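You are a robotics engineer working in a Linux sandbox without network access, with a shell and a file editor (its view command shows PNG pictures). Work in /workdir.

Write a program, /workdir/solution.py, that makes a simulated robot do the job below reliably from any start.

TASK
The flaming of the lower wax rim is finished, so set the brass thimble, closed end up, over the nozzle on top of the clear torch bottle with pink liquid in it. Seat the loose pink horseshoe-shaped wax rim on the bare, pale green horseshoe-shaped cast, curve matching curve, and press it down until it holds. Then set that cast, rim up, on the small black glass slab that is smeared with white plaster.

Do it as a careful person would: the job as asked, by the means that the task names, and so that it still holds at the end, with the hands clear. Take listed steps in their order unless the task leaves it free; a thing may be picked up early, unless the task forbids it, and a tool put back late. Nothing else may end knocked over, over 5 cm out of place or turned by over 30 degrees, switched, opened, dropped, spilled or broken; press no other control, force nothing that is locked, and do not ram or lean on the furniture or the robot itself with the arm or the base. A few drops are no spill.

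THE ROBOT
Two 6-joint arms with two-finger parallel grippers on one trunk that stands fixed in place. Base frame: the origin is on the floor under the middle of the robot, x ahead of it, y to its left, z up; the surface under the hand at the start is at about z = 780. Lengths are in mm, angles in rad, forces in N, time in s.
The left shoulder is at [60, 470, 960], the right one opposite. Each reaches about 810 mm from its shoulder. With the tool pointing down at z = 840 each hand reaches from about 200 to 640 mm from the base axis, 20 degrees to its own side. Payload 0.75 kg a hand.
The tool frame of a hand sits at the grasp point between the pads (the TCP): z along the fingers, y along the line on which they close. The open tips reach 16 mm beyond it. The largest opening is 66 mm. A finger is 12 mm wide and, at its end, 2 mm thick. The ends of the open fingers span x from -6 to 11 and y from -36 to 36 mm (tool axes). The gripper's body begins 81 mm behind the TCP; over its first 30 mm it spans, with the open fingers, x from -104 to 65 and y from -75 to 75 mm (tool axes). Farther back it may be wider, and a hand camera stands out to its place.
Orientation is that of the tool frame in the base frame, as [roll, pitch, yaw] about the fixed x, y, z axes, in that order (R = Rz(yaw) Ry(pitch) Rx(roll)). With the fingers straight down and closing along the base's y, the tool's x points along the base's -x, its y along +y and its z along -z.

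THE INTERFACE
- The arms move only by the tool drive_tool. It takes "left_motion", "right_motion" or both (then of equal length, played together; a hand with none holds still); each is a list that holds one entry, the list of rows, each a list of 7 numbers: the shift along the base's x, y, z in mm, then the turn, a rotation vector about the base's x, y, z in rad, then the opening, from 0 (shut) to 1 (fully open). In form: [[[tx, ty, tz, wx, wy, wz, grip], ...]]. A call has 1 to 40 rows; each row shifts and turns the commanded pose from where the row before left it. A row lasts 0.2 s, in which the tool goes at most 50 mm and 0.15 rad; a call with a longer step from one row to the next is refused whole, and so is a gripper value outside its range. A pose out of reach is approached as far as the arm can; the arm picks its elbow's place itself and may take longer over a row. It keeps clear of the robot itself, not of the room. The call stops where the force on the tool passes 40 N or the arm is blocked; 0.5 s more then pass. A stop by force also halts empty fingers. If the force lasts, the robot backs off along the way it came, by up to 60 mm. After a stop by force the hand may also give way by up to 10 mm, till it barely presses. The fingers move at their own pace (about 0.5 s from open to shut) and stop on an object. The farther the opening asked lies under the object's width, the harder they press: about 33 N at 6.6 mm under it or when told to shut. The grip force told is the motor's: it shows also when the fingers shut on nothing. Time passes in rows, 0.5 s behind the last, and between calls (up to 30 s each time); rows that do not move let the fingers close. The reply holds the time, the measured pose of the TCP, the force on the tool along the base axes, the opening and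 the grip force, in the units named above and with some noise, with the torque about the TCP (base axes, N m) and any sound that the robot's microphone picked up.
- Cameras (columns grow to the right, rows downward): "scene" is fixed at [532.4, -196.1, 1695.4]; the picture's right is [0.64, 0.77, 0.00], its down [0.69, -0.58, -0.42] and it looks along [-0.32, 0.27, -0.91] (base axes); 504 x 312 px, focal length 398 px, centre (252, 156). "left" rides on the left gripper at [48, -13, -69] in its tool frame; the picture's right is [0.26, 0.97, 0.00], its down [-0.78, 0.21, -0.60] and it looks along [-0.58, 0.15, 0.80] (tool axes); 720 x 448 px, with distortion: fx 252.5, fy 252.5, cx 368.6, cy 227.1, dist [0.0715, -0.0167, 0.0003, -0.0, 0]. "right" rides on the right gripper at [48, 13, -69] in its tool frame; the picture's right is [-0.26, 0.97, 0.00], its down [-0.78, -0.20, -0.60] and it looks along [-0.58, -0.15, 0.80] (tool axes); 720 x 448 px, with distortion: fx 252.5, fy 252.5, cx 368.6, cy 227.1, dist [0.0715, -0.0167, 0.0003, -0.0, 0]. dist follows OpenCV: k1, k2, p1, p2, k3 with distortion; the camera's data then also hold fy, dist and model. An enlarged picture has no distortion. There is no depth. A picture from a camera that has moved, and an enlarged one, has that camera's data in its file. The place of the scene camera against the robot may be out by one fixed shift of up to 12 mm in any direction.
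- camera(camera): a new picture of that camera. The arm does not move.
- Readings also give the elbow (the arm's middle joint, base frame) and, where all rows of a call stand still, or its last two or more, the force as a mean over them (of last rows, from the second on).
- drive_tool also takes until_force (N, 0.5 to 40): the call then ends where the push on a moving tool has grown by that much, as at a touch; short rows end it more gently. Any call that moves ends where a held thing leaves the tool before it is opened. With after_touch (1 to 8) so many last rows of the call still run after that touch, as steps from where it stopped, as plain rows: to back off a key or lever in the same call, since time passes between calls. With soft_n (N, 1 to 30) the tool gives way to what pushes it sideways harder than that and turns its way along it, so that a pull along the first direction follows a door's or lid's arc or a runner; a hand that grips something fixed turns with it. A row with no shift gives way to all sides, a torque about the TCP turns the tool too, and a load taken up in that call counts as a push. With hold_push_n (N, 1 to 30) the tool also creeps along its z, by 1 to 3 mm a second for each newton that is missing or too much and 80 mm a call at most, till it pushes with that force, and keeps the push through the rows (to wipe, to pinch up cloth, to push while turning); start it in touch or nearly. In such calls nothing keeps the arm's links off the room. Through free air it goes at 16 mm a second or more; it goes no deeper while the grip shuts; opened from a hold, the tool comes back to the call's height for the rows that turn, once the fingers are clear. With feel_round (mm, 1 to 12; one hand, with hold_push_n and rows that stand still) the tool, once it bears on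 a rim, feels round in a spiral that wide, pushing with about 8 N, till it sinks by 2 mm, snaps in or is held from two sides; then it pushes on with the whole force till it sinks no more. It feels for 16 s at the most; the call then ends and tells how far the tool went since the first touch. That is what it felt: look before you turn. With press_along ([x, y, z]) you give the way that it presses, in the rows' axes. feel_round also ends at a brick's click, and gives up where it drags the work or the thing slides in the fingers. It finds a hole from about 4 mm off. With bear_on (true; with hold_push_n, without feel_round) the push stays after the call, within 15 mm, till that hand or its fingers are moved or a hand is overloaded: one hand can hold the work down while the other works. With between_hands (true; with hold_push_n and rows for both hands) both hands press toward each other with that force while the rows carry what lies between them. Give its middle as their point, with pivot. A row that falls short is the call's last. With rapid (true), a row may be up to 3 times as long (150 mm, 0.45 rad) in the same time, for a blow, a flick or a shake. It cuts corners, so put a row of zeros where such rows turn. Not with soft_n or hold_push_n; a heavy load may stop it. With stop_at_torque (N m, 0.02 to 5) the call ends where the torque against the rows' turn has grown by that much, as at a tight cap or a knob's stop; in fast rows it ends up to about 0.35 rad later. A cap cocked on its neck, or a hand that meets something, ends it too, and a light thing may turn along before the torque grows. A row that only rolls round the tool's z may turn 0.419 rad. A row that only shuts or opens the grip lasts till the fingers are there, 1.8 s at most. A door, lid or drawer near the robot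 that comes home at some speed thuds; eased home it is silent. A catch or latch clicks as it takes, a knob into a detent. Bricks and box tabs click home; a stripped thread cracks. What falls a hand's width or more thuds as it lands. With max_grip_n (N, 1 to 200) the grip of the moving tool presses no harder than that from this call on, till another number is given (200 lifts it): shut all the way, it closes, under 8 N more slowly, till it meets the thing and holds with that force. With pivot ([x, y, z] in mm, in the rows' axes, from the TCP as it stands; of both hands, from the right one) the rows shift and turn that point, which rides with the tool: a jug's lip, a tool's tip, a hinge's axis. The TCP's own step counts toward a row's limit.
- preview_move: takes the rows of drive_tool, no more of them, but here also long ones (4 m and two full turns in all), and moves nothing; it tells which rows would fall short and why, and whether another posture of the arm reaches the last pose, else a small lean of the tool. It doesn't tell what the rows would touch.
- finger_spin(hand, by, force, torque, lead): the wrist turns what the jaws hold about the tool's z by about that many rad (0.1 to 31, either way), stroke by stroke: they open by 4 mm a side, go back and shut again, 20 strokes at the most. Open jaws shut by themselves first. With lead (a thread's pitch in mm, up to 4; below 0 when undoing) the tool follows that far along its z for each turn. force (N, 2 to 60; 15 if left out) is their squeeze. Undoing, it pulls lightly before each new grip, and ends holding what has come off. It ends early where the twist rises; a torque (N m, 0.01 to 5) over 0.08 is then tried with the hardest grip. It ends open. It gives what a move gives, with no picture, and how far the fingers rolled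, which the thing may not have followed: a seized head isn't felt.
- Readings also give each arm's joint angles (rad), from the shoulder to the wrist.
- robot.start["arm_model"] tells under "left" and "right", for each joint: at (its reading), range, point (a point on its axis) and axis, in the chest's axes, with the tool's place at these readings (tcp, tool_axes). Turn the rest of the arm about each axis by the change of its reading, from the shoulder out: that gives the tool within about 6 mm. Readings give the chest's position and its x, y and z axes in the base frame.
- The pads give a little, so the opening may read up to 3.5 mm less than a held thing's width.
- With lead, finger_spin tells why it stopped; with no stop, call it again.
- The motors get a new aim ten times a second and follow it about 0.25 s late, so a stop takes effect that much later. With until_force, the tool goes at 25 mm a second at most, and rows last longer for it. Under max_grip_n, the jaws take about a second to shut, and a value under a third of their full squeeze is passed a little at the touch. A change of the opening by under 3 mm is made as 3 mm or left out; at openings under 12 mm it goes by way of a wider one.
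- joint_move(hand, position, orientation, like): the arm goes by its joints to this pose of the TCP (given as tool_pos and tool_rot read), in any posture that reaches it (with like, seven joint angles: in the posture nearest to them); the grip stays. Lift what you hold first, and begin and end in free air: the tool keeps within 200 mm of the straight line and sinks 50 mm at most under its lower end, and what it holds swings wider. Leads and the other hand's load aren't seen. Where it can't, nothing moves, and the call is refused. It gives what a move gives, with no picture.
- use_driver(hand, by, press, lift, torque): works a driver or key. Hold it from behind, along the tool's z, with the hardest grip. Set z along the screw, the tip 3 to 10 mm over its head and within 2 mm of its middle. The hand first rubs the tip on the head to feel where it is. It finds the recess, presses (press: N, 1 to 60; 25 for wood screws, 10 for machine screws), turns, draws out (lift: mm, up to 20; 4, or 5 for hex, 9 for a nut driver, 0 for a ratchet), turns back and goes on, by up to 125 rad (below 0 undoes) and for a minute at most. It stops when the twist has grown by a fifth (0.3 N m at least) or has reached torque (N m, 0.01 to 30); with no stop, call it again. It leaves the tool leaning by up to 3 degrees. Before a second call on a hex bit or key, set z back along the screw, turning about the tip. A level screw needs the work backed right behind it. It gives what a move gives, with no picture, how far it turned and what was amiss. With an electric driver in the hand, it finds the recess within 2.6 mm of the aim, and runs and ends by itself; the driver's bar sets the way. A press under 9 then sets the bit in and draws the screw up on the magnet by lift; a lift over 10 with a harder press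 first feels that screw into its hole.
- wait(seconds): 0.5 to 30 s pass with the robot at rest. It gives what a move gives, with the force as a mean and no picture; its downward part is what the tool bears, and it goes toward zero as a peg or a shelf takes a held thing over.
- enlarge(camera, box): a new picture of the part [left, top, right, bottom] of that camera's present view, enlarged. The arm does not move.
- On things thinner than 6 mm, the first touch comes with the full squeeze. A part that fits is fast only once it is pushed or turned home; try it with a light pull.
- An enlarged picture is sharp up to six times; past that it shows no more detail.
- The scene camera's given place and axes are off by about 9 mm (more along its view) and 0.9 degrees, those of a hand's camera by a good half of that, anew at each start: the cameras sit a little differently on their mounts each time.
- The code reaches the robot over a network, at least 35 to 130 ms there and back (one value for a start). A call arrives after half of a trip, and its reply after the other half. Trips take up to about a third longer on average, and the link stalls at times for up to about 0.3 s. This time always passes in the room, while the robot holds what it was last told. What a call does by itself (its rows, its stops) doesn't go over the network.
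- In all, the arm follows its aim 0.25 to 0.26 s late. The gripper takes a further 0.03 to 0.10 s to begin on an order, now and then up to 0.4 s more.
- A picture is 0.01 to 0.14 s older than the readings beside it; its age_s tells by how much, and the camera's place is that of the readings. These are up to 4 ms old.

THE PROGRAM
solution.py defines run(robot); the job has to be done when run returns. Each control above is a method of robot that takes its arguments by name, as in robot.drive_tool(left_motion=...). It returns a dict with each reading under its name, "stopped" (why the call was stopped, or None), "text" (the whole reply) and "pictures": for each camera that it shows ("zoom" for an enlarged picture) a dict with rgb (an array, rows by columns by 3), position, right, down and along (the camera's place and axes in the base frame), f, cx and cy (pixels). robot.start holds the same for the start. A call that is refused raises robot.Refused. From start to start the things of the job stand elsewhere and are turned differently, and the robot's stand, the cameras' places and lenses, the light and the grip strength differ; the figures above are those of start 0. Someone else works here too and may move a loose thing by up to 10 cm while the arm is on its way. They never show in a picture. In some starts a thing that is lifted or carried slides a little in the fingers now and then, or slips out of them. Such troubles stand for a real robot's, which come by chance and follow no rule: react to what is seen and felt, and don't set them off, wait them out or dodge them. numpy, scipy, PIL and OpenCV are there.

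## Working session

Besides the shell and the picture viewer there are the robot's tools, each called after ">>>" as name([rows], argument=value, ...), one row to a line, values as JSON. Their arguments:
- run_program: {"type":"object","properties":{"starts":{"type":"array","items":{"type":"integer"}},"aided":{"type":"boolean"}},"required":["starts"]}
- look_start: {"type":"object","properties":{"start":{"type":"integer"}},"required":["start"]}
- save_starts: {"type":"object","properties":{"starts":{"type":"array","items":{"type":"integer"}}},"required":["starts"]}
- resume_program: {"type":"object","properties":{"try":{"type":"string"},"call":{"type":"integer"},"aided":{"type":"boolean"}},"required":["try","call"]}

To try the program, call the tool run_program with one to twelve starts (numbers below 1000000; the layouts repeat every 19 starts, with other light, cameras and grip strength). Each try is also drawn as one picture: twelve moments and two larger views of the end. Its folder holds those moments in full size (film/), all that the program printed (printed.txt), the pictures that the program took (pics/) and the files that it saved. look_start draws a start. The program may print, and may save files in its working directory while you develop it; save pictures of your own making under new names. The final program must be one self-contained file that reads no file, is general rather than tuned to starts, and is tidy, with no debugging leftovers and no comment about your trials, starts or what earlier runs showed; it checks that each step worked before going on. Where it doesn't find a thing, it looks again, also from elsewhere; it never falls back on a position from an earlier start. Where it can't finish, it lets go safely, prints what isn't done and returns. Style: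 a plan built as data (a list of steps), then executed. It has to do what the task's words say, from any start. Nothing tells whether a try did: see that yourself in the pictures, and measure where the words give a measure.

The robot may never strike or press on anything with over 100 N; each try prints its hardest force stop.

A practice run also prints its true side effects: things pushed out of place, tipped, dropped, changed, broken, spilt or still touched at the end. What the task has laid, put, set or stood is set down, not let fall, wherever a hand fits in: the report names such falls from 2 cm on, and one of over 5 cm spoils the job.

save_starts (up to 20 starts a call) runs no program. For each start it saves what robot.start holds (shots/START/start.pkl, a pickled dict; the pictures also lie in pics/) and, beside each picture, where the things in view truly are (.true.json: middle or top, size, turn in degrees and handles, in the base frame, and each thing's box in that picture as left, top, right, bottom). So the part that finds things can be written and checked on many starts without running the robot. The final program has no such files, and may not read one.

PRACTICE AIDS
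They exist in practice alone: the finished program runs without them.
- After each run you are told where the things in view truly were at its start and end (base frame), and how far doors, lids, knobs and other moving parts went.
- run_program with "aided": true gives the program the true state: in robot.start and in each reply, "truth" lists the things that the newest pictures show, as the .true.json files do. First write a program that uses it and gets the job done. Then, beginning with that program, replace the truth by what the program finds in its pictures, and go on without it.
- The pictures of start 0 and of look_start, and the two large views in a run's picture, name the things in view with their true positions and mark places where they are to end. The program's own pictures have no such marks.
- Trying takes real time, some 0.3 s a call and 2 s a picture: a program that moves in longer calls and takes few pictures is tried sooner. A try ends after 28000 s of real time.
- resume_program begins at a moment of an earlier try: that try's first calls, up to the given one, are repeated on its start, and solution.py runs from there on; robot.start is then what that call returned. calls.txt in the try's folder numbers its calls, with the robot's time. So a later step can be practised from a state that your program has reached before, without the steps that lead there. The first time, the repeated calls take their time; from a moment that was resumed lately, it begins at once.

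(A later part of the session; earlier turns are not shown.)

```bash
cd /workdir; cat src/h_bench.py src/i_room.py
```

```text
# ------------------------------------------------------------------ keeping track of the bench

class Thing:
    """Something with a model, which lies on the bench or rides on a hand or on another thing."""

    def __init__(self, name, model):
        self.name, self.model, self.bulk = name, model, bulk(model)
        self.bearer, self.place, self.play = None, None, RESTING

    def base(self):
        return self.bearer.chain() if self.bearer else []

    def chain(self):
        return self.base() + [self.place]

    @property
    def pose(self):
        return follow_chain(self.chain())[0]

    def rides_on(self, other):
        return self.bearer is other or isinstance(self.bearer, Thing) and self.bearer.rides_on(other)

    def fresh_place(self, relative):
        """A place on its bearer that is as yet unconfirmed; in a hand, it is the fingers that limit the play."""
        return Unknown(relative, self.play, inverse(relative) if isinstance(self.bearer, Hand) else np.eye(4))

    def assume(self, pose, bearer=None, play=RESTING):
        """Takes it to be at a pose from now on, give or take the play."""
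        self.bearer, self.play = bearer, play
        self.place = self.fresh_place(inverse(follow_chain(self.base())[0]) @ pose)


class Camera:
    """One of the robot's cameras, fixed in the room or riding on a hand."""

    def __init__(self, robot, name, hand=None):
        self.robot, self.name, self.hand = robot, name, hand
        data = robot.start["pictures"][name]
        self.lens, told = Picture(data), told_place(data)
        self.mount = Unknown(inverse(hand.told) @ told, MOUNT) if hand else Unknown(told, SCENE_MOUNT)
        self.fingers = Unknown(DOWNWARD, FINGER_FIT)
        bench = Chart(inverse(told) @ frame((380, 0, TABLE)), 400, 8).points()[:, 35:66].reshape(-1, 3)
        pixels = self.lens.project(bench)
        pixels = pixels[self.lens.shows(pixels, self.blocked(self.lens, 8.0))]
        self.grey = np.exp([np.median(sample(colour, pixels[None])) for colour in self.lens.colours])

    def chain(self):
        return (self.hand.chain() if self.hand else []) + [self.mount]

    def blocked(self, picture, margin):
        """Mask of the pixels that the fingers hide, with a margin in mm."""
        mask = picture.blank()
        if self.hand:
            fingers(self.hand.width).parts[0].solid.cover(picture, inverse(self.mount.pose) @ self.fingers.pose, mask)
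        return grown(mask, margin * picture.focal[0] / 100)

    def shot(self, data):
        if self.hand:
            self.hand.new_stance()
        return Shot(self, self.chain(), Picture(data, self.grey))

    def wide(self):
        return self.shot(self.robot.camera(camera=self.name)["pictures"][self.name])

    def close_up(self, things, margin):
        """An enlarged picture of some things with a margin in mm; a wide one if they are out of view."""
        points = np.vstack([apply(relation(self.chain(), thing.chain())[0], thing.bulk) for thing in things])
        pixels, margin = self.lens.project(points), margin * self.lens.focal[0] / max(np.median(points[:, 2]), 50.0)
        low, high = np.maximum(pixels.min(0) - margin, 0), np.minimum(pixels.max(0) + margin, self.lens.size)
        if (high - low).min() < 16:
            return self.wide()
        return self.shot(self.robot.enlarge(camera=self.name, box=[int(v) for v in (*low, *high)])["pictures"]["zoom"])


Shot = namedtuple("Shot", "camera chain picture")
Find = namedtuple("Find", "merit contrast place fit")


def grown(mask, pixels):
    return cv2.dilate(mask, np.ones((2 * int(pixels) + 3,) * 2, np.uint8))


def on_bench(points, margin):
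    return np.abs(points[..., 0] - 410) < 230 - margin


def distance(pose, thing):
    """How far the middle of a thing is from the camera in whose frame its pose is given."""
    return np.linalg.norm(apply(pose, UP * thing.model.level))


class Bench:
    """Finds the things in pictures and keeps their places up to date."""

    FAIR, GOOD, SURE = 0.45, 0.68, 0.85

    def __init__(self, things):
        self.things, self.survey = things, Survey()

    def calibrate(self, shot):
        """Finds how a hand's camera sits from the fingers in its picture."""
        camera, model = shot.camera, fingers(shot.camera.hand.width)
        guess, spread = self.survey.expect([camera.mount], [camera.fingers])
        trials = [frame(UP * depth) @ guess for depth in (0, -3, 3, -6, 6, -9, 9, -12, 12, -16, 16)]
        _, pose = match(shot.picture, shot.picture.blank(), model, trials, 18.0)
        fit = trace(shot.picture, shot.picture.blank(), model, pose, guess, spread)
        LOG('fingers', camera.name, fit.agreement, fit.length, self.survey.surprise([camera.mount], [camera.fingers], fit))
        if fit.agreement > 0.5:
            self.survey.add([camera.mount], [camera.fingers], fit)
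        return fit.agreement > 0.5

    @staticmethod
    def hidden(camera, eye, picture, thing, poses):
        """Mask of what hides a thing: the fingers and what stands higher, or level with it and nearer.

        The poses of the things are in the frame of the camera, whose own pose is the eye.
        """
        mask = picture.blank()
        for other, pose in poses.items():
            higher = eye[2, :3] @ (pose - poses[thing])[:3, 3]
            if pose[2, 3] > 0 and (higher > 3 or higher > -3 and distance(pose, other) < distance(poses[thing], thing)):
                for part in other.model.parts:
                    part.solid.cover(picture, pose, mask)
        return grown(mask, picture.focal[0] / 150) | camera.blocked(picture, 1.2)

    def in_view(self, camera, tool, thing):
        """The length of a thing's outline that a hand's camera would see from a tool pose."""
        eyes = [pose @ camera.mount.pose for pose in (tool, camera.hand.pose)]
        poses = {other: inverse(eyes[other.rides_on(camera.hand)]) @ other.pose for other in self.things if other.place}
        mask = self.hidden(camera, eyes[0], camera.lens, thing, poses)
        return sum(part.solid.outline(camera.lens, poses[thing], mask)[2].sum() for part in thing.model.parts)

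    def examine(self, shot, thing, place, turns=(), reach=0.0):
        """Fits a thing at a place, or within reach of it in the best of some turns."""
        guess, spread = self.survey.expect(shot.chain, thing.base() + [place])
        if guess[2, 3] < 20 or inverse(guess)[2, 3] < thing.model.level + 10:
            return Find(0.0, 0.0, place, None)
        poses = {other: relation(shot.chain, other.chain())[0] for other in self.things if other.place}
        eye, contrast, pose = follow_chain(shot.chain)[0], 0.0, guess
        hidden = self.hidden(shot.camera, eye, shot.picture, thing, {**poses, thing: guess})
        if reach:
            contrast, pose = match(shot.picture, hidden, thing.model, [guess @ frame(rotation=turn(by)) for by in turns], reach)
        if reach and thing.bearer is None:
            found = eye @ pose
            place = thing.fresh_place(upright(*found[:2, 3], place.guess[2, 3], yaw_of(found)))
            guess, spread = self.survey.expect(shot.chain, [place])
        fit = trace(shot.picture, hidden, thing.model, pose, guess, spread)
        LOG('examine', shot, hidden, thing, fit, contrast)
        return Find(fit.agreement * min(fit.length / 45, 1.0), contrast, place, fit)

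    def spot(self, shot, thing, reach=15.0, may_have_moved=True):
        """Looks for a thing about where it was, and takes a good find into the survey."""
        place = thing.fresh_place(thing.place.pose)
        find = self.examine(shot, thing, place)
        if find.merit < self.SURE:
            axis = thing.place.pose[1, :3] if isinstance(thing.bearer, Hand) else UP * bool(thing.model.turn_step)
            turns = np.outer((0, -0.1, 0.1, -0.2, 0.2, -0.32, 0.32) if axis.any() else (0,), axis)
            find = max(find, self.examine(shot, thing, place, turns, reach), key=lambda each: each.merit)
        if find.merit < (self.FAIR if thing.place in self.survey.slots or thing.bearer else self.GOOD):
            LOG('reject', thing, shot, find)
            return False
        surprise = self.survey.surprise(shot.chain, thing.chain(), find.fit)
        if surprise > 5:
            if not may_have_moved or find.merit < self.GOOD:
                LOG('reject', thing, shot, find)
                return False
            thing.place = find.place
        self.survey.add(shot.chain, thing.chain(), find.fit)
        LOG('accept', thing, shot, find, surprise)
        return True

    def scan(self, shot, thing, hints):
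        """How well a picture shows a thing at the likeliest places on the bench, and at some hinted ones."""
        eye, model = follow_chain(shot.chain)[0], thing.model
        turns = [UP * math.radians(angle) for angle in range(0, 360, model.turn_step or 360)]
        plane = inverse(eye) @ frame((400, 0, TABLE + min(model.level, 40)))
        places = patches(shot.picture, shot.camera.blocked(shot.picture, 1.2), model, plane,
                         lambda points: on_bench(apply(eye, points), 0.0), 4)
        poses = [upright(x, y, TABLE) for x, y, _ in apply(eye, places)] + hints
        finds = [self.examine(shot, thing, thing.fresh_place(pose), turns, 55.0 if model is SLAB else 25.0) for pose in poses]
        return [find for find in finds if on_bench(find.place.pose[:3, 3], 25.0)]

    def forget(self, thing):
        """Gives up the place of a thing and of what rides on it."""
        for other in [other for other in self.things if other is thing or other.rides_on(thing)]:
            other.bearer, other.place, other.play = None, None, FALLEN if other.bearer else RESTING

    def search(self, shots, thing, hints):
        """Looks for a thing all over some pictures; a find counts once an enlarged picture bears it out."""
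        finds = [(min(find.contrast, 0.6) * find.merit ** 2, find, shot) for shot in shots for find in self.scan(shot, thing, hints)]
        for score, find, shot in sorted(finds, key=lambda entry: -entry[0])[:3]:
            thing.place = find.place
            LOG("candidate", thing.name, shot.camera.name, score, find.merit, find.place.pose[:2, 3])
            if score > 0.13 and self.spot(shot.camera.close_up([thing], 20.0), thing):
                for other in shots:
                    if other is not shot:
                        self.spot(other, thing, 45.0, may_have_moved=False)
                return True
        thing.place = None
        return False


# ------------------------------------------------------------------ keeping clear of things

class Room:
    """What one hand, with whatever it holds, has to keep clear of."""

    # Boxes in the tool frame: the gripper's body, wrist, drive and camera, and a finger from its inner face outward.
    GRIPPER = np.array([[(-28, -76, -110), (28, 76, -62)], [(-36, -36, -230), (36, 36, -110)],
                        [(-110, -30, -132), (-30, 30, -81)], [(28, -25, -90), (67, 25, -58)]], float)
    FINGER = np.array([[(-10, 0, 0), (13, 9, 16)], [(-21, 0, -20), (19, 18, 0)], [(-30, 0, -62), (28, 30, -20)]], float)
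    CORNERS = np.array([[(k >> axis) & 1 for axis in range(3)] for k in range(8)])
    STAND = np.array([(x, y, z, 8.0) for x, z in ((165, 852), (165, 810), (130, 852)) for y in range(-590, 591, 30)])
    FOREARM = 45.0

    def __init__(self, hand, width, things, other_hands=()):
        self.hand = hand
        finger = self.FINGER + [0, width / 2, 0]
        boxes, balls = [self.GRIPPER, finger, finger * [1, -1, 1]], [self.STAND, *map(self.balls_round, other_hands)]
        for thing in things:
            if thing.rides_on(hand):
                points = apply(inverse(hand.pose) @ thing.pose, thing.bulk)
                boxes.append([(points.min(0), points.max(0))])
            elif thing.place:
                balls.append(np.column_stack([apply(thing.pose, thing.bulk), np.full(len(thing.bulk), 2.0)]))
        boxes, self.balls = np.sort(np.vstack(boxes), axis=1), np.vstack(balls)
        self.low, self.high = boxes[:, 0], boxes[:, 1]
        self.corners = np.where(self.CORNERS[:, None], self.high, self.low)

    @staticmethod
    def forearm(hand, joints):
        link = hand.kinematics.chain(joints)[2]
        return apply(link, [hand.kinematics.elbow, hand.kinematics.wrist])

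    def balls_round(self, hand):
        along = [(0, 0, -20, 65), (-20, 0, -100, 100), (0, 0, -180, 55)]
        gripper = [(*apply(hand.pose, ball[:3]), ball[3]) for ball in along]
        return np.array(gripper + [(*point, 55) for point in np.linspace(*self.forearm(hand, hand.joints), 6)])

    def clearance(self, joints, at_work=False):
        """The least gap in a posture; at work, the fingers and their load may come down to the bench."""
        pose = self.hand.pose_at(joints)
        near = self.balls[np.linalg.norm(self.balls[:, :3] - apply(pose, UP * -90), axis=1) < self.balls[:, 3] + 210]
        points = apply(inverse(pose), near[:, :3])[:, None]
        gaps = np.linalg.norm(np.maximum(np.maximum(self.low - points, points - self.high), 0), axis=2) - near[:, 3:]
        elbow, wrist = self.forearm(self.hand, joints)
        share = np.clip((self.balls[:, :3] - elbow) @ (wrist - elbow) / self.hand.kinematics.links[1] ** 2, 0, 1)
        arm = np.linalg.norm(self.balls[:, :3] - elbow - np.outer(share, wrist - elbow), axis=1) - self.balls[:, 3]
        lowest = apply(pose, self.corners[:, :len(self.GRIPPER)] if at_work else self.corners)[..., 2].min()
        return min(gaps.min(initial=100.0), arm.min() - self.FOREARM, lowest - TABLE)

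    def strain(self, joints):
        """How awkward a posture is."""
        if joints is None or joints[2] < 0.55 or joints[4] < 0.22:
            return math.inf
        spare = np.minimum(joints - self.hand.kinematics.limits[:, 0], self.hand.kinematics.limits[:, 1] - joints)
        if spare.min() < 0.1:
            return math.inf
        return (6 * max(1.2 - joints[2], 0) ** 2 + 8 * max(0.65 - joints[4], 0) ** 2 + 0.4 * joints[3] ** 2
                + 0.03 * joints[5] ** 2 + 8 * (np.maximum(0.4 - spare, 0) ** 2).sum())

    def cost(self, pose, bound=math.inf, rise=0.0):
        """How awkward and how tight it is to work at a pose and at some height above it."""
        postures = [self.hand.joints_for(raised(pose, height)) for height in {0.0, rise}]
        strain = max(map(self.strain, postures))
        if strain >= bound:
            return math.inf
        gap = min(self.clearance(joints, at_work=True) for joints in postures)
        return strain + (max(35 - gap, 0) / 15) ** 2 if gap > 7 else math.inf

    def lifted(self, joints, height):
        """A posture that much higher: straight above if the arm reaches there, else swung up from the shoulder."""
        above = self.hand.joints_for(raised(self.hand.pose_at(joints), height))
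        return above if self.strain(above) < math.inf else joints - [0, height / 450, 0, 0, 0, 0]

    def route(self, goal):
        """The lowest way to a posture that keeps clear of everything."""
        hand, start = self.hand, self.hand.joints
        heights = [hand.pose_at(joints)[2, 3] for joints in (start, goal)]
        ends = [(hand.pose_at(joints)[:3, 3], self.clearance(joints)) for joints in (start, goal)]
        best = (-math.inf, None)
        for level in (0, *np.arange(min(heights) + 25, 1120, 25)):
            stops = [start] + [self.lifted(joints, level - height) for joints, height in zip((start, goal), heights) if level > height + 5] + [goal]
            spare = math.inf
            for joints in (joints for leg in zip(stops, stops[1:]) for joints in hand.swing(*leg, 20.0)):
                place = hand.pose_at(joints)[:3, 3]
                wanted = min(25.0, *(gap - 2 + 0.2 * np.linalg.norm((place - end)[:2]) for end, gap in ends))
                spare = min(spare, self.clearance(joints) - wanted)
                if spare < best[0]:
                    break
            if spare > best[0]:
                best = (spare, stops)
            if spare >= 0:
                break
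        LOG("route", hand.side, level, best[0], ends[0][1], ends[1][1])
        if best[0] < -12:
            raise Trouble(f"the {hand.side} hand has no free way")
        return [joints for leg in zip(best[1], best[1][1:]) for joints in hand.swing(*leg)]
```

```bash
cd /workdir; cat src/j_worker.py src/k_plan.py; cat dev/hook.py dev/mk.sh dev/sub.py
```

```text
# ------------------------------------------------------------------ handling the things

# The holds at which the fingers may take a thing (a point and a heading each), their leans with the best first,
# their opening beforehand, the width and the force with which they then hold it, and a cost for how poor a hold that is.
Grip = namedtuple("Grip", "holds leans opening width force drawback", defaults=[0.0])

# A thing goes onto a target, into one of the seats given in the target's frame. It is carried by one of the grips;
# the spare ones serve only to get it out of a tight spot. It comes down through the heights in turn and may end
# so many mm beside its seat. If the two make a whole, it is pressed home.
Step = namedtuple("Step", "words thing target grips spare_grips seats heights tolerance whole", defaults=[None])

ALL_ROUND = np.radians(np.arange(0, 360, 15))
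PINCH = np.array([1.0, 0.0, 11.0])
SIDESTEPS = [np.zeros(3)] + [turn(UP * angle) @ [radius, 0, 0] for radius in (30, 60) for angle in ALL_ROUND[::3]]
WELL_INSIDE = 345.0
SPARE_SEATS = [upright(WELL_INSIDE + x, y, 0, yaw) for x in (0, 45) for y in range(-160, 161, 40) for yaw in ALL_ROUND[::3]]
ELBOW_ROOM = 90.0
LOOKOUTS = [(330, 130, 1030), (450, 250, 1030), (270, 330, 1030)]
PRESS_FORCES = (5, 9, 13, 17, 21, 25)
PATIENCE = 12


def backed(pose, length):
    return pose @ frame(UP * -length)


class Worker:
    """Carries out steps, by sight."""

    def __init__(self, robot, models):
        self.robot, self.hands, self.parked = robot, [Hand(robot, side) for side in ("left", "right")], set()
        self.cameras = {hand: Camera(robot, hand.side, hand) for hand in self.hands}
        self.cameras[None] = Camera(robot, "scene")
        self.things = {name: Thing(name, model) for name, model in {**models, "bench": BENCH}.items()}
        self.things["bench"].assume(frame(UP * TABLE), play=FINGER_FIT)
        self.bench = Bench(list(self.things.values()))
        self.first_shots = [camera.shot(robot.start["pictures"][camera.name]) for camera in self.cameras.values()]
        for shot in self.first_shots[:2]:
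            self.bench.calibrate(shot)

    def look_round(self, names):
        for name in names:
            self.bench.search(self.first_shots, self.things[name], [])

    # ---- moving about

    def room(self, hand, ignored=(), width=None):
        return Room(hand, width or hand.width, [thing for thing in self.bench.things if thing not in ignored])

    def travel(self, hand, pose):
        others = [other for other in self.hands if other is not hand]
        self.parked.discard(hand)
        hand.follow(Room(hand, hand.width, self.bench.things, others).route(hand.joints_for(pose)))

    def rise(self, hand, level):
        height = level - hand.pose[2, 3]
        if height > 5:
            hand.follow(hand.swing(hand.joints, self.room(hand).lifted(hand.joints, height)))

    def park(self, hand):
        if hand not in self.parked:
            self.travel(hand, frame((230, 330 * hand.sign, 1050), pointing(-0.6 * hand.sign)))
            self.parked.add(hand)

    def go_alone(self, hand, pose):
        for other in self.hands:
            if other is not hand:
                self.park(other)
        self.travel(hand, pose)

    def come_to_view(self, hand, pose, thing):
        """Goes to a pose, or so far beside it that the camera sees the thing well."""
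        room, camera = self.room(hand), self.cameras[hand]
        steps = [step for step in SIDESTEPS if step[0] > -1 or pose[0, 3] + step[0] > WELL_INSIDE]
        costs = [(room.cost(frame(step) @ pose), step) for step in steps]
        views = [(self.bench.in_view(camera, frame(step) @ pose, thing), cost, step) for cost, step in costs if cost < math.inf]
        if not views:
            raise Trouble(f"the {hand.side} hand cannot get near the {thing.name}")
        most = max(seen for seen, _, _ in views) + 1.0
        seen, _, step = max(views, key=lambda view: min(view[0] / most, 0.85) - 0.05 * view[1] - 0.003 * np.linalg.norm(view[2]))
        LOG("view", thing.name, step, seen, most)
        self.go_alone(hand, frame(step) @ pose)

    # ---- looking

    def locate(self, thing, hints):
        """Searches for a thing: from where the hands are, then from higher up, then from elsewhere."""
        for level in (TABLE + 90, TABLE + 230):
            for hand in self.hands:
                self.rise(hand, level)
            if self.bench.search([camera.wide() for camera in self.cameras.values()], thing, hints):
                return
        for x, y, z in LOOKOUTS:
            for hand in self.hands:
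                self.go_alone(hand, frame((x, y * hand.sign, z), pointing(-0.5 * hand.sign, 0.55)))
                if self.bench.search([self.cameras[hand].wide(), self.cameras[None].wide()], thing, hints):
                    return
        raise Trouble(f"the {thing.name} is nowhere to be seen", PATIENCE // 3)

    def look(self, hand, *things):
        """Fits anew those of the things that a hand's camera should see; gives those that it did see."""
        camera = self.cameras[hand]
        if hand.grip == 0 and not hand.holding():
            raise Trouble(f"the {hand.side} hand has lost its hold")
        things = [thing for thing in things if self.bench.in_view(camera, hand.pose, thing) > 60]
        shot = things and camera.close_up(things, 16.0)
        seen = [thing for thing in things if self.bench.spot(shot, thing)]
        for thing in things:
            if thing not in seen and thing.bearer is not hand:
                self.bench.forget(thing)
                raise Trouble(f"the {thing.name} is not where it was")
        return seen

    def align(self, hand, goal, things, tolerance):
        """Glides to a goal that is worked out anew after each look at the things."""
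        for _ in range(4):
            hand.glide(goal())
            self.look(hand, *things)
            miss = difference(inverse(hand.pose) @ goal())
            LOG("align", miss * [1, 1, 1, 57, 57, 57])
            if np.abs(miss * [1, 1, 0.4, 25, 25, 25]).max() < tolerance:
                return

    def seated(self, step):
        """Whether the thing is in one of its seats."""
        thing, target = self.things[step.thing], self.things[step.target]
        for seat in step.seats:
            miss = inverse(target.pose @ seat) @ thing.pose
            if (np.linalg.norm(miss[:2, 3]) < step.tolerance and abs(miss[2, 3]) < 3.5 and tilt_of(miss) < 0.11
                    and abs(yaw_of(miss)) < 0.2):
                return True
        return False

    def under(self, thing):
        """The things on which a thing lies."""
        return [other for other in self.bench.things if other.place and other is not thing
                and other.pose[2, 3] < thing.pose[2, 3] - 3 and np.linalg.norm((other.pose - thing.pose)[:2, 3]) < 50]

    # ---- choosing

    def aside(self, step):
        """The step that sets the same thing down on a free part of the bench, within reach of both hands."""
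        thing = self.things[step.thing]
        taken = np.vstack([apply(other.pose, other.bulk) for other in self.bench.things if other.place and other is not thing])
        free = np.array([np.linalg.norm((taken - seat[:3, 3])[:, :2], axis=1).min(initial=ELBOW_ROOM)
                         * (np.linalg.norm((thing.pose - seat)[:2, 3]) > 30) for seat in SPARE_SEATS])
        seats = [seat for seat, space in zip(SPARE_SEATS, free) if space >= 0.9 * free.max()]
        return step._replace(target="bench", grips=step.grips + step.spare_grips, seats=seats, heights=(20,), tolerance=20.0, whole=None)

    def best_seat(self, room, step, grasp, bound=math.inf):
        """The cost of the easiest seat for a thing held in a grasp, and that seat."""
        best = (bound, None)
        for seat in step.seats:
            cost = room.cost(self.things[step.target].pose @ seat @ grasp, best[0], step.heights[0])
            best = (cost, seat) if cost < best[0] else best
        return best

    def best_grasp(self, step):
        """The hand, the grip and the tool's pose in the thing's frame that suit both ends of a step best."""
        thing, target, best = self.things[step.thing], self.things[step.target], (math.inf, None, None, None)
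        for grip in step.grips:
            for hand in self.hands:
                fetch = self.room(hand, [thing, *self.under(thing)], grip.opening)
                deliver = self.room(hand, [thing, target], grip.opening)
                for lean in grip.leans:
                    grasps = [frame(point, pointing(heading, lean)) @ frame(-PINCH) for point, heading in grip.holds]
                    drawback = grip.drawback + 2 * (lean - grip.leans[0]) ** 2
                    costs = [fetch.cost(thing.pose @ grasp, best[0] - drawback, 40.0) + drawback for grasp in grasps]
                    for k in np.argsort(costs)[:2]:
                        if costs[k] < best[0]:
                            cost, seat = self.best_seat(deliver, step, grasps[k], best[0] - costs[k])
                            best = best if seat is None else (costs[k] + cost, hand, grip, grasps[k])
        LOG("grasp", best[0], best[1] and (best[1].side, best[2].opening, (thing.pose @ best[3])[:3, 2] * 57))
        return best[1:]

    # ---- skills

    def take(self, hand, thing, grip, grasp):
        hand.open(grip.opening)
        self.align(hand, lambda: backed(thing.pose @ grasp, 32.0), [thing], 3.0)
        self.align(hand, lambda: thing.pose @ grasp, [thing], 2.0)
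        hand.shut(grip.width, grip.force)
        LOG("width", hand.width, hand.squeeze)
        if not hand.holding():
            raise Trouble(f"the fingers missed the {thing.name}")
        play = difference(inverse(hand.pose) @ thing.pose @ grasp) * [1, 0, 1, 0, 1, 0]
        thing.assume(hand.pose @ small(play) @ inverse(grasp), hand, GRIPPED)

    def set_down(self, hand, step, seat):
        thing, target = self.things[step.thing], self.things[step.target]

        def goal(height):
            return raised(target.pose @ seat @ inverse(thing.place.pose), height)

        self.come_to_view(hand, goal(step.heights[0] + 12), target)
        self.look(hand, thing, target)
        for height in step.heights:
            self.align(hand, lambda: goal(height), [thing, target], 1.5)
        hand.lower(goal(0))
        self.look(hand, thing, target)
        LOG("rel", difference(inverse(target.pose @ seat) @ thing.pose) * [1, 1, 1, 57, 57, 57])
        if not self.seated(step):
            hand.glide(raised(hand.pose, step.heights[0]))
            raise Trouble(f"the {thing.name} did not come to rest on the {target.name}")

    def fasten(self, hand, step):
        """Presses the held thing home, then tries the joint with a light pull."""
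        thing, target = self.things[step.thing], self.things[step.target]
        hand.press(thing.pose[:3, 3], PRESS_FORCES)
        self.look(hand, thing, target)
        LOG("rel", difference(inverse(target.pose @ step.seats[0]) @ thing.pose) * [1, 1, 1, 57, 57, 57])
        down, lying = hand.pose, target.pose
        target.assume(lying, thing, JOINED)
        try:
            hand.glide(raised(down, 16.0))
            shot = self.cameras[hand].close_up([thing, target], 16.0)
            self.bench.spot(shot, thing)
            holds = hand.holding() and self.bench.spot(shot, target, may_have_moved=False)
            if hand.holding():
                hand.snapped = False
            if holds:
                hand.lower(down)
                lying = target.pose
        finally:
            target.assume(upright(*lying[:2, 3], TABLE, yaw_of(lying)))
        if not holds:
            raise Trouble(f"the {thing.name} does not hold on the {target.name}")

    def let_go(self, hand, step):
        """Opens the hand, draws it back and looks whether the thing stays in its seat."""
        thing, target = self.things[step.thing], self.things[step.target]
        thing.assume(thing.pose, target, SET_DOWN)
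        hand.open()
        hand.glide(backed(hand.pose, 55.0))
        seen = self.look(hand, target, thing)
        LOG("rel", difference(inverse(target.pose) @ thing.pose) * [1, 1, 1, 57, 57, 57])
        if thing not in seen or not self.seated(step):
            raise Trouble(f"the {thing.name} is not well seated on the {target.name}")

    def take_stock(self, step):
        """Opens a hand that has lost its hold, and finds what is missing."""
        thing, target = self.things[step.thing], self.things[step.target]
        for hand in self.hands:
            if hand.grip == 0 and not hand.holding():
                self.bench.forget(thing)
                hand.open()
                self.rise(hand, hand.pose[2, 3] + 45)
        if target.place is None:
            self.locate(target, [])
        if thing.place is None:
            self.locate(thing, [target.pose @ step.seats[0]])

    def carry_out(self, step):
        """Does what is left to do of a step."""
        thing, target = self.things[step.thing], self.things[step.target]
        self.take_stock(step)
        if thing.bearer not in self.hands:
            hand, grip, grasp = self.best_grasp(step)
            if hand is None and step.target != "bench":
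                self.carry_out(self.aside(step))
                hand, grip, grasp = self.best_grasp(step)
            if hand is None:
                raise Trouble(f"no hand can take the {thing.name} to the {target.name}")
            self.come_to_view(hand, backed(thing.pose @ grasp, 70.0), thing)
            if thing in self.look(hand, thing, *self.under(thing)) and self.seated(step) and not step.whole:
                return
            self.take(hand, thing, grip, grasp)
            if not self.seated(step):
                hand.glide(raised(hand.pose, 25.0))
                self.look(hand, thing)
        hand = thing.bearer
        if not self.seated(step):
            _, seat = self.best_seat(self.room(hand, [target]), step, inverse(thing.place.pose))
            if seat is None and step.target != "bench":
                self.carry_out(self.aside(step))
            if seat is None:
                raise Trouble(f"the {hand.side} hand cannot bring the {thing.name} to the {target.name}")
            self.set_down(hand, step, seat)
        if step.whole:
            self.fasten(hand, step)
        self.let_go(hand, step)
        if step.whole:
            self.things[step.whole].assume(target.pose)
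            self.bench.forget(target)

    # ---- seeing the job through

    def persist(self, action, subject):
        """Repeats an action that runs into trouble; tells whether it came off in the end."""
        patience = PATIENCE
        while patience > 0:
            try:
                action(subject)
                return True
            except (Trouble, self.robot.Refused) as trouble:
                LOG("TROUBLE", trouble)
                print(trouble)
                patience -= trouble.weight if isinstance(trouble, Trouble) else 1
        return False

    def work_through(self, steps):
        """Does steps in order up to one that fails, frees the hands and draws them clear; gives the steps left."""
        while steps and self.persist(self.carry_out, steps[0]):
            steps = steps[1:]
        if steps and self.things[steps[0].thing].bearer in self.hands:
            self.persist(self.carry_out, self.aside(steps[0]))
        for hand in self.hands:
            self.persist(self.park, hand)
        return steps

    def still_holds(self, step):
        """Whether the scene camera shows a thing where it was set."""
        thing = self.things[step.thing]
        if not self.bench.spot(self.cameras[None].close_up([thing], 20.0), thing, may_have_moved=False):
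            self.bench.forget(thing)
        return thing.place is not None


# ------------------------------------------------------------------ the job

def seats_on_slab():
    """For each turn that has one, the best place at which the cast stands well inside the slab and off the lump."""
    (low, high), seats = (LUMP.min((0, 1))[:2], LUMP.max((0, 1))[:2]), []
    places = np.mgrid[-32:0:2, -18:12:2].reshape(2, -1).T
    for yaw in ALL_ROUND:
        points = apply(upright(0, 0, 0, yaw), all_points(CAST))
        spread = points[:, :2] + places[:, None]
        edge = (SLAB_SIZE[:2] / 2 - np.abs(spread[:, points[:, 2] < 1])).min((1, 2))
        gap = np.linalg.norm(spread - np.clip(spread, low, high), axis=2).min(1)
        margins = np.minimum(edge, gap)
        if margins.max() > 4.5:
            seats.append(upright(*places[margins.argmax()], SLAB_SIZE[2], yaw))
    return seats


RIM_SEAT = frame((-0.2, -3.0, 13.0))
MODELS = {"thimble": THIMBLE, "torch": TORCH, "rim": RIM, "cast": CAST, "slab": SLAB}
WHOLES = {"cast with the rim": joined(RIM, RIM_SEAT, CAST)}


def thimble_grips():
    """Leaning so that the camera sees its side; as a spare, with less opening and leaning either way."""
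    grip = Grip([(UP * 17, heading) for heading in ALL_ROUND], (0.1, 0.0, 0.25, 0.4, 0.55, 0.7), FULL_OPENING, 29.0, 15)
    return [grip], [grip._replace(leans=(0.0, 0.3, 0.6, -0.3, -0.6), opening=46.0, drawback=2.0)]


def rim_grips(seat):
    """By one arm of a rim in this seat, else across both; as a spare, by its front or ends. Softly, as wax cracks."""
    sides = (math.pi / 2, -math.pi / 2)

    def by_wall(*stations):
        wall = apply(seat, horseshoe(RIM_CURVE, stations, [(-0.5, 13.5), (0, 13.5)]))
        return [(middle, angle_about(UP, np.eye(3)[0], outer - middle) + side) for middle, outer in wall for side in sides]

    across = [(apply(seat, (0, 4, 14)), side) for side in sides]
    return ([Grip(by_wall(-0.62, 0.62), (0.15, 0.0, 0.3, -0.15, -0.3), 28.0, 10.5, 11),
             Grip(across, (0.2, 0.05, -0.1, -0.25, -0.4, 0.35, 0.5, 0.6, 0.75), FULL_OPENING, 50.0, 11, 1.5)],
            [Grip(by_wall(0.0, -0.82, 0.82), (0.0, 0.15, 0.3, -0.15, -0.3), 32.0, 11.5, 11, 2.0)])


def plan():
    return [
        Step("set the thimble over the torch's nozzle", "thimble", "torch", *thimble_grips(),
             [upright(0, 0, 128.5, yaw) for yaw in ALL_ROUND], (39, 20), 6.0),
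        Step("seat the rim on the cast and press it until it holds", "rim", "cast", *rim_grips(np.eye(4)),
             [RIM_SEAT], (22, 10), 5.0, whole="cast with the rim"),
        Step("set the cast on the slab", "cast with the rim", "slab", *rim_grips(RIM_SEAT),
             seats_on_slab(), (22, 12), 7.0),
    ]


def run(robot):
    steps, worker = plan(), Worker(robot, {**MODELS, **WHOLES})
    worker.look_round(MODELS)
    left = worker.work_through(steps)
    if not left:
        left = worker.work_through([step for step in steps if not (step.whole or worker.still_holds(step))])
    for step in left:
        print("Not done:", step.words)


import pickle, time, os
np.set_printoptions(precision=1, suppress=True, linewidth=220)
DEV = dict(truth={}, n=0, last={}, file=None, calls=0)
TN = {'thimble': 'tall snuffing thimble', 'torch': 'alcohol torch', 'rim': 'lower wax rim', 'cast': 'lower jaw cast', 'slab': 'mixing slab', 'cast with the rim': 'lower jaw cast'}
def fmt(x):
    if isinstance(x, (float, np.floating)): return f'{x:.2f}'
    return str(x)
def LOG(*a):
    if DEV['file'] is None: DEV['file'] = open('dev.txt', 'w', buffering=1)
    if a[0] == 'examine':
        _, shot, hidden, thing, fit, contrast = a; DEV['last'][id(fit)] = (hidden, contrast, fit); return
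    if a[0] in ('accept', 'reject'):
        thing, shot, find = a[1:4]; DEV['n'] += 1; txt = ''
        if find.fit is not None:
            hidden, contrast, _ = DEV['last'][id(find.fit)]; p = shot.picture
            im = np.clip(np.exp(np.moveaxis(p.colours, 0, 2)) * shot.camera.grey - 8, 0, 255).astype('u1')[..., ::-1].copy(); cov = hidden.copy()
            for part in thing.model.parts:
                X, n, l = part.solid.outline(p, find.fit.pose, cov)
                if len(X):
                    for u in p.project(apply(find.fit.pose, X)): cv2.circle(im, tuple((u * 8).astype(int)), 9, (255, 0, 0) if a[0] == 'accept' else (0, 0, 255), -1, cv2.LINE_AA, 3)
            im[cv2.morphologyEx(hidden, cv2.MORPH_GRADIENT, np.ones((2, 2))) > 0] = (0, 200, 200)
            cv2.imwrite(f"v{DEV['n']:03d}_{thing.name}.jpg", im)
            txt = f'con {contrast:.2f} ag {find.fit.agreement:.2f} len {find.fit.length:.0f}'
        if a[0] == 'accept':
            P = thing.pose; T = DEV['truth'].get(TN[thing.name]); mid = {'thimble': 17, 'torch': 63, 'rim': 10.4, 'cast': 10.5, 'slab': 2.5, 'cast with the rim': 10.5}[thing.name]
            txt += f" sur {fmt(a[4])} at {apply(P, UP * mid)} yaw {math.degrees(yaw_of(P)):.1f} tilt {math.degrees(tilt_of(P)):.1f}"
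            if thing.bearer: txt += f" rel {difference(thing.place.pose @ (DOWNWARD if isinstance(thing.bearer, Hand) and 0 else np.eye(4)))[:3]} miss {thing.place.miss() * [1, 1, 1, 57, 57, 57]}"
            if T: txt += f" TRUE {T['centre']} {T.get('yaw')} {T.get('tilt')}"
        a = (a[0], f"v{DEV['n']:03d}", thing.name, shot.camera.name, f'merit {find.merit:.2f}', txt); DEV['last'] = dict(list(DEV['last'].items())[-30:])
    print(f"[{DEV['calls']}]", *map(fmt, a), file=DEV['file'])
class Rec:
    def __init__(s, r):
        s.r = r; s.start = r.start; s.Refused = r.Refused; s.log = [dict(f='start', rep=s.pack(r.start), k={})]; s.note(r.start)
    def note(s, rep):
        for t in rep.get('truth', []): DEV['truth'][t['name']] = t
    def pack(s, rep):
        return {**rep, 'pictures': {c: {**p, 'rgb': cv2.imencode('.png', p['rgb'])[1]} for c, p in rep['pictures'].items()}}
    def __getattr__(s, n):
        def f(**k):
            rep = getattr(s.r, n)(**k); s.log.append(dict(f=n, k=k, rep=s.pack(rep))); s.note(rep); DEV['calls'] += 1
            if n == 'drive_tool':
                first = rep['text'].split('clock:')[0].strip(); extra = [l for l in rep['text'].split('\n') if 'sound' in l or 'heard' in l]
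                if first or extra: LOG('TEXT', first, extra)
            return rep
        return f
    def save(s): pickle.dump(s.log, open('log.pkl', 'wb'))
plain_run = run
def run(robot):
    rb = Rec(robot)
    try: plain_run(rb)
    finally: rb.save()
cd /workdir; cat src/[a-y]*.py $1 dev/hook.py > solution.py; python3 -m py_compile solution.py
def sub(f,a,b):
    f='/workdir/src/'+f; s=open(f).read(); assert s.count(a)==1,(f,a,s.count(a)); open(f,'w').write(s.replace(a,b))
def between(f,a,b,new):
    f='/workdir/src/'+f; s=open(f).read(); i=s.index(a); j=s.index(b,i) if b else len(s); open(f,'w').write(s[:i]+new+s[j:])
```

```bash
cd /workdir; grep -h "heard" runs/02*/dev.txt runs/01[6-9]*/dev.txt | sed 's/.*heard/heard/' | sed 's/[0-9.]\+/N/g' | sort | uniq -c | sort -rn | head -20; diff <(cat dev/src_v3/k_plan.py) src/k_plan.py; cat dev/rel.py dev/sum.py; ls runs | tail -30
```

```text
     45 heard: snap']
      6 heard: thud']
      5 heard: pop']
      1 heard: thud, thud, thud, thud']
25d24
< 
27c26
<     """Leaning so that the camera sees its side, else leaning back."""
---
>     """Leaning so that the camera sees its side; as a spare, with less opening and leaning either way."""
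29c28
<     return [grip, grip._replace(leans=(0.0, 0.3, 0.6, -0.3, -0.6), opening=46.0)]
---
>     return [grip], [grip._replace(leans=(0.0, 0.3, 0.6, -0.3, -0.6), opening=46.0, drawback=2.0)]
33c32
<     """Across both arms of a rim that lies in this seat, else by its wall; softly, as wax cracks."""
---
>     """By one arm of a rim in this seat, else across both; as a spare, by its front or ends. Softly, as wax cracks."""
35,39c34,42
<     wall = apply(seat, horseshoe(RIM_CURVE, (0.0, -0.75, 0.75), [(-1, 15.5), (0, 15.5)]))
<     across = [(apply(seat, UP * 15.5), side) for side in sides]
<     by_wall = [(middle, angle_about(UP, np.eye(3)[0], outer - middle) + side) for middle, outer in wall for side in sides]
<     return [Grip(across, (0.2, 0.05, -0.1, -0.25, -0.4, 0.35, 0.5, 0.6, 0.75), FULL_OPENING, 47.0, 11),
<             Grip(by_wall, (0.0, 0.15, 0.3, -0.15, -0.3), 42.0, 14.0, 11)]
---
> 
>     def by_wall(*stations):
>         wall = apply(seat, horseshoe(RIM_CURVE, stations, [(-0.5, 13.5), (0, 13.5)]))
>         return [(middle, angle_about(UP, np.eye(3)[0], outer - middle) + side) for middle, outer in wall for side in sides]
> 
>     across = [(apply(seat, (0, 4, 14)), side) for side in sides]
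>     return ([Grip(by_wall(-0.62, 0.62), (0.15, 0.0, 0.3, -0.15, -0.3), 28.0, 10.5, 11),
>              Grip(across, (0.2, 0.05, -0.1, -0.25, -0.4, 0.35, 0.5, 0.6, 0.75), FULL_OPENING, 50.0, 11, 1.5)],
>             [Grip(by_wall(0.0, -0.82, 0.82), (0.0, 0.15, 0.3, -0.15, -0.3), 32.0, 11.5, 11, 2.0)])
44c47
<         Step("set the thimble over the torch's nozzle", "thimble", "torch", thimble_grips(),
---
>         Step("set the thimble over the torch's nozzle", "thimble", "torch", *thimble_grips(),
46c49
<         Step("seat the rim on the cast and press it until it holds", "rim", "cast", rim_grips(np.eye(4)),
---
>         Step("seat the rim on the cast and press it until it holds", "rim", "cast", *rim_grips(np.eye(4)),
48c51
<         Step("set the cast on the slab", "cast with the rim", "slab", rim_grips(RIM_SEAT),
---
>         Step("set the cast on the slab", "cast with the rim", "slab", *rim_grips(RIM_SEAT),
import sys,glob,re,numpy as np
for d in sorted(sum([glob.glob(f'/workdir/runs/{a}*') for a in sys.argv[1:]],[]),key=lambda d:(d.split('_')[0],int(d.split('start')[1]))):
    out=[];cur=None
    for l in open(d+'/dev.txt'):
        l=re.sub(' +',' ',l)
        if ' width ' in l: cur=[]; out.append((l.split()[2],cur))
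        if 'left the tool' in l and 'STOP' in l and cur is not None: cur.append('SLIP'); cur=None
        if 'touch 0' in l: cur=None
        m=re.search(r'accept v\d+ (.*) (left|right) merit .* rel \[(.*?)\] miss \[(.*?)\]',l)
        if m and cur is not None: cur.append((m[1],np.array(m[3].split(),float),np.array(m[4].split(),float)))
    s=''
    for w,c in out:
        v=[x for x in c if x!='SLIP']
        if v: s+=f' | {v[0][0][:4]} w{w} z {v[0][1][2]:.0f} d{np.round(v[-1][1]-v[0][1]).astype(int)}'.replace('  ',' ')+(' SLIP' if 'SLIP' in [x for x in c if isinstance(x,str)] else '')
    print(d.split('/')[-1],s)
import sys,glob,pickle,re,numpy as np
for d in sorted(glob.glob(f'/workdir/runs/{sys.argv[1]}*'),key=lambda d:(d.split('_')[0],int(d.split('start')[1]))):
    t=open(d+'/dev.txt').read().splitlines(); out=[]
    for l in t:
        l=re.sub(' +',' ',l)
        if re.search('TROUBLE|STOP|TEXT',l): out.append(l.replace('TROUBLE','T:').replace("TEXT ['heard: snap']",'SNAP')[:110])
        m=re.search(r'accept (v\d+) (.*) (left|right|scene) merit (\S+).* sur (\S+)',l)
        if m and float(m[5])>5: out.append(f'{l.split()[0]}{m[1]} {m[2]} sur {float(m[5]):.0f}')
        if m and float(m[4])<.68: out.append(f'{l.split()[0]}{m[1]} {m[2]} merit {m[4]}')
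        m=re.search(r'^\[(\d+)\] reject (v\d+) (.*) (left|right|scene) merit (\S+)',l)
        if m and int(m[1])>5 : out.append(f'[{m[1]}]{m[2]} rej {m[3]} {m[4]} {m[5]}')
        m=re.search(r'press (\d+)',l)
        if m and int(m[1])>5: out.append('press'+m[1])
        m=re.search(r'touch ([69])',l)
        if m: out.append(l.split()[0]+'touch'+m[1])
        m=re.search(r'route (\w+) \S+ (-\S+)',l)
        if m: out.append(l.split()[0]+'route'+m[2])
        if 'grasp inf' in l: out.append('relay')
    print(d.split('/')[-1],'; '.join(out).replace('  ',' '))
019_start1
019_start4
019_start6
019_start9
020_start0
020_start16
020_start17
020_start18
020_start19
020_start2
020_start20
020_start21
020_start22
020_start23
020_start24
020_start5
021_start22
022_start9
023_start0
023_start12
023_start16
023_start18
023_start2
023_start21
023_start23
023_start25
023_start26
023_start27
023_start5
023_start7
```

```bash
cd /workdir; python3 dev/rel.py 020 | cut -c1-400; python3 dev/rel.py 016 | cut -c1-400; python3 dev/rel.py 017 | cut -c1-400
```

```text
020_start0  | thim w28.80 z 30 d[1 0 1] | rim w47.50 z 28 d[0 0 0] SLIP | rim w48.70 z 26 d[0 0 0]
020_start2  | thim w29.00 z 24 d[0 0 0] | rim w48.10 z 27 d[0 0 0] SLIP | rim w48.70 z 25 d[ 0 0 -1] | cast w50.40 z 39 d[0 0 0]
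020_start5  | thim w28.40 z 28 d[-1 0 1] | rim w47.20 z 27 d[0 0 0] | cast w46.60 z 39 d[0 0 0]
020_start16  | thim w28.80 z 26 d[0 0 0] | rim w47.20 z 26 d[0 0 0] | cast w48.10 z 39 d[0 0 0] SLIP
020_start17  | thim w28.70 z 29 d[ 0 0 -1] | rim w47.00 z 26 d[0 0 0] | cast w46.70 z 38 d[0 0 0]
020_start18  | thim w28.80 z 28 d[0 0 0] | rim w50.10 z 28 d[3 1 2] | cast w51.00 z 38 d[0 0 0]
020_start19  | thim w28.50 z 26 d[0 0 1] | rim w46.80 z 27 d[0 0 0] | cast w50.40 z 37 d[0 0 0]
020_start20  | thim w28.90 z 25 d[0 0 0] | rim w48.30 z 27 d[0 0 0] | cast w49.60 z 38 d[0 0 0]
020_start21  | thim w28.60 z 29 d[1 0 2] | rim w48.20 z 27 d[2 0 0] | cast w51.00 z 38 d[1 0 0]
020_start22  | thim w29.00 z 26 d[0 0 0] | rim w47.00 z 25 d[0 0 0] | cast w51.20 z 38 d[0 0 0]
020_start23  | thim w28.60 z 26 d[0 0 4] | rim w46.60 z 27 d[0 0 0] | cast w48.80 z 35 d[0 0 0]
020_start24  | thim w28.70 z 25 d[-1 0 1] | rim w46.90 z 25 d[0 0 0] | cast w47.90 z 39 d[0 0 0]
016_start0  | thim w28.60 z 28 d[2 0 4] | rim w46.10 z 26 d[0 0 0] | cast w50.40 z 37 d[0 0 0]
016_start3  | thim w28.70 z 28 d[ 0 -2 1] | rim w42.00 z 27 d[-1 1 1] | cast w50.40 z 39 d[0 0 0]
016_start7  | thim w28.40 z 28 d[ 0 0 -1] | rim w47.70 z 23 d[0 0 0] | rim w49.00 z 27 d[ 0 0 -1] | cast w48.80 z 39 d[0 0 0]
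016_start12  | thim w28.80 z 26 d[0 0 0] | rim w47.00 z 23 d[0 0 0] | cast w46.40 z 40 d[0 0 0]
017_start1  | thim w28.50 z 24 d[0 0 0] | rim w48.20 z 27 d[0 0 0] | cast w49.80 z 38 d[0 0 0]
017_start2  | thim w28.80 z 29 d[2 0 0] | rim w49.40 z 30 d[0 0 0] | cast w50.20 z 40 d[0 0 0]
017_start4  | thim w28.50 z 26 d[0 0 0] | rim w47.40 z 27 d[0 0 0] | cast w50.00 z 36 d[0 0 0]
017_start5  | thim w28.80 z 28 d[-1 0 1] | rim w47.20 z 27 d[0 0 0] SLIP | rim w46.80 z 26 d[0 0 0] SLIP | rim w45.80 z 26 d[0 0 0] | cast w47.60 z 40 d[0 0 0]
017_start6  | thim w28.90 z 27 d[0 0 0] | rim w46.80 z 28 d[0 0 0] | cast w47.10 z 40 d[0 0 0]
017_start8  | thim w28.60 z 27 d[0 0 0] | rim w46.50 z 24 d[0 0 0] | cast w46.50 z 39 d[0 0 0]
017_start9  | thim w28.80 z 28 d[0 0 0] | rim w47.40 z 25 d[0 0 0] | cast w47.70 z 38 d[0 0 0]
017_start10  | thim w28.70 z 25 d[0 0 0] | rim w48.10 z 27 d[0 0 0] | cast w48.40 z 39 d[0 0 0]
017_start11  | thim w28.50 z 27 d[0 0 0] | rim w48.10 z 27 d[0 0 0] | cast w46.20 z 39 d[0 0 0]
017_start13  | thim w29.00 z 28 d[-1 0 1] | rim w46.90 z 26 d[0 0 0] | cast w47.60 z 39 d[0 0 0]
017_start14  | thim w28.80 z 26 d[-1 0 0] | rim w46.20 z 25 d[0 0 0] | cast w47.90 z 38 d[0 0 0]
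017_start15  | thim w29.00 z 26 d[0 0 0] | rim w49.00 z 28 d[0 0 0] | cast w49.80 z 38 d[0 0 0]
```

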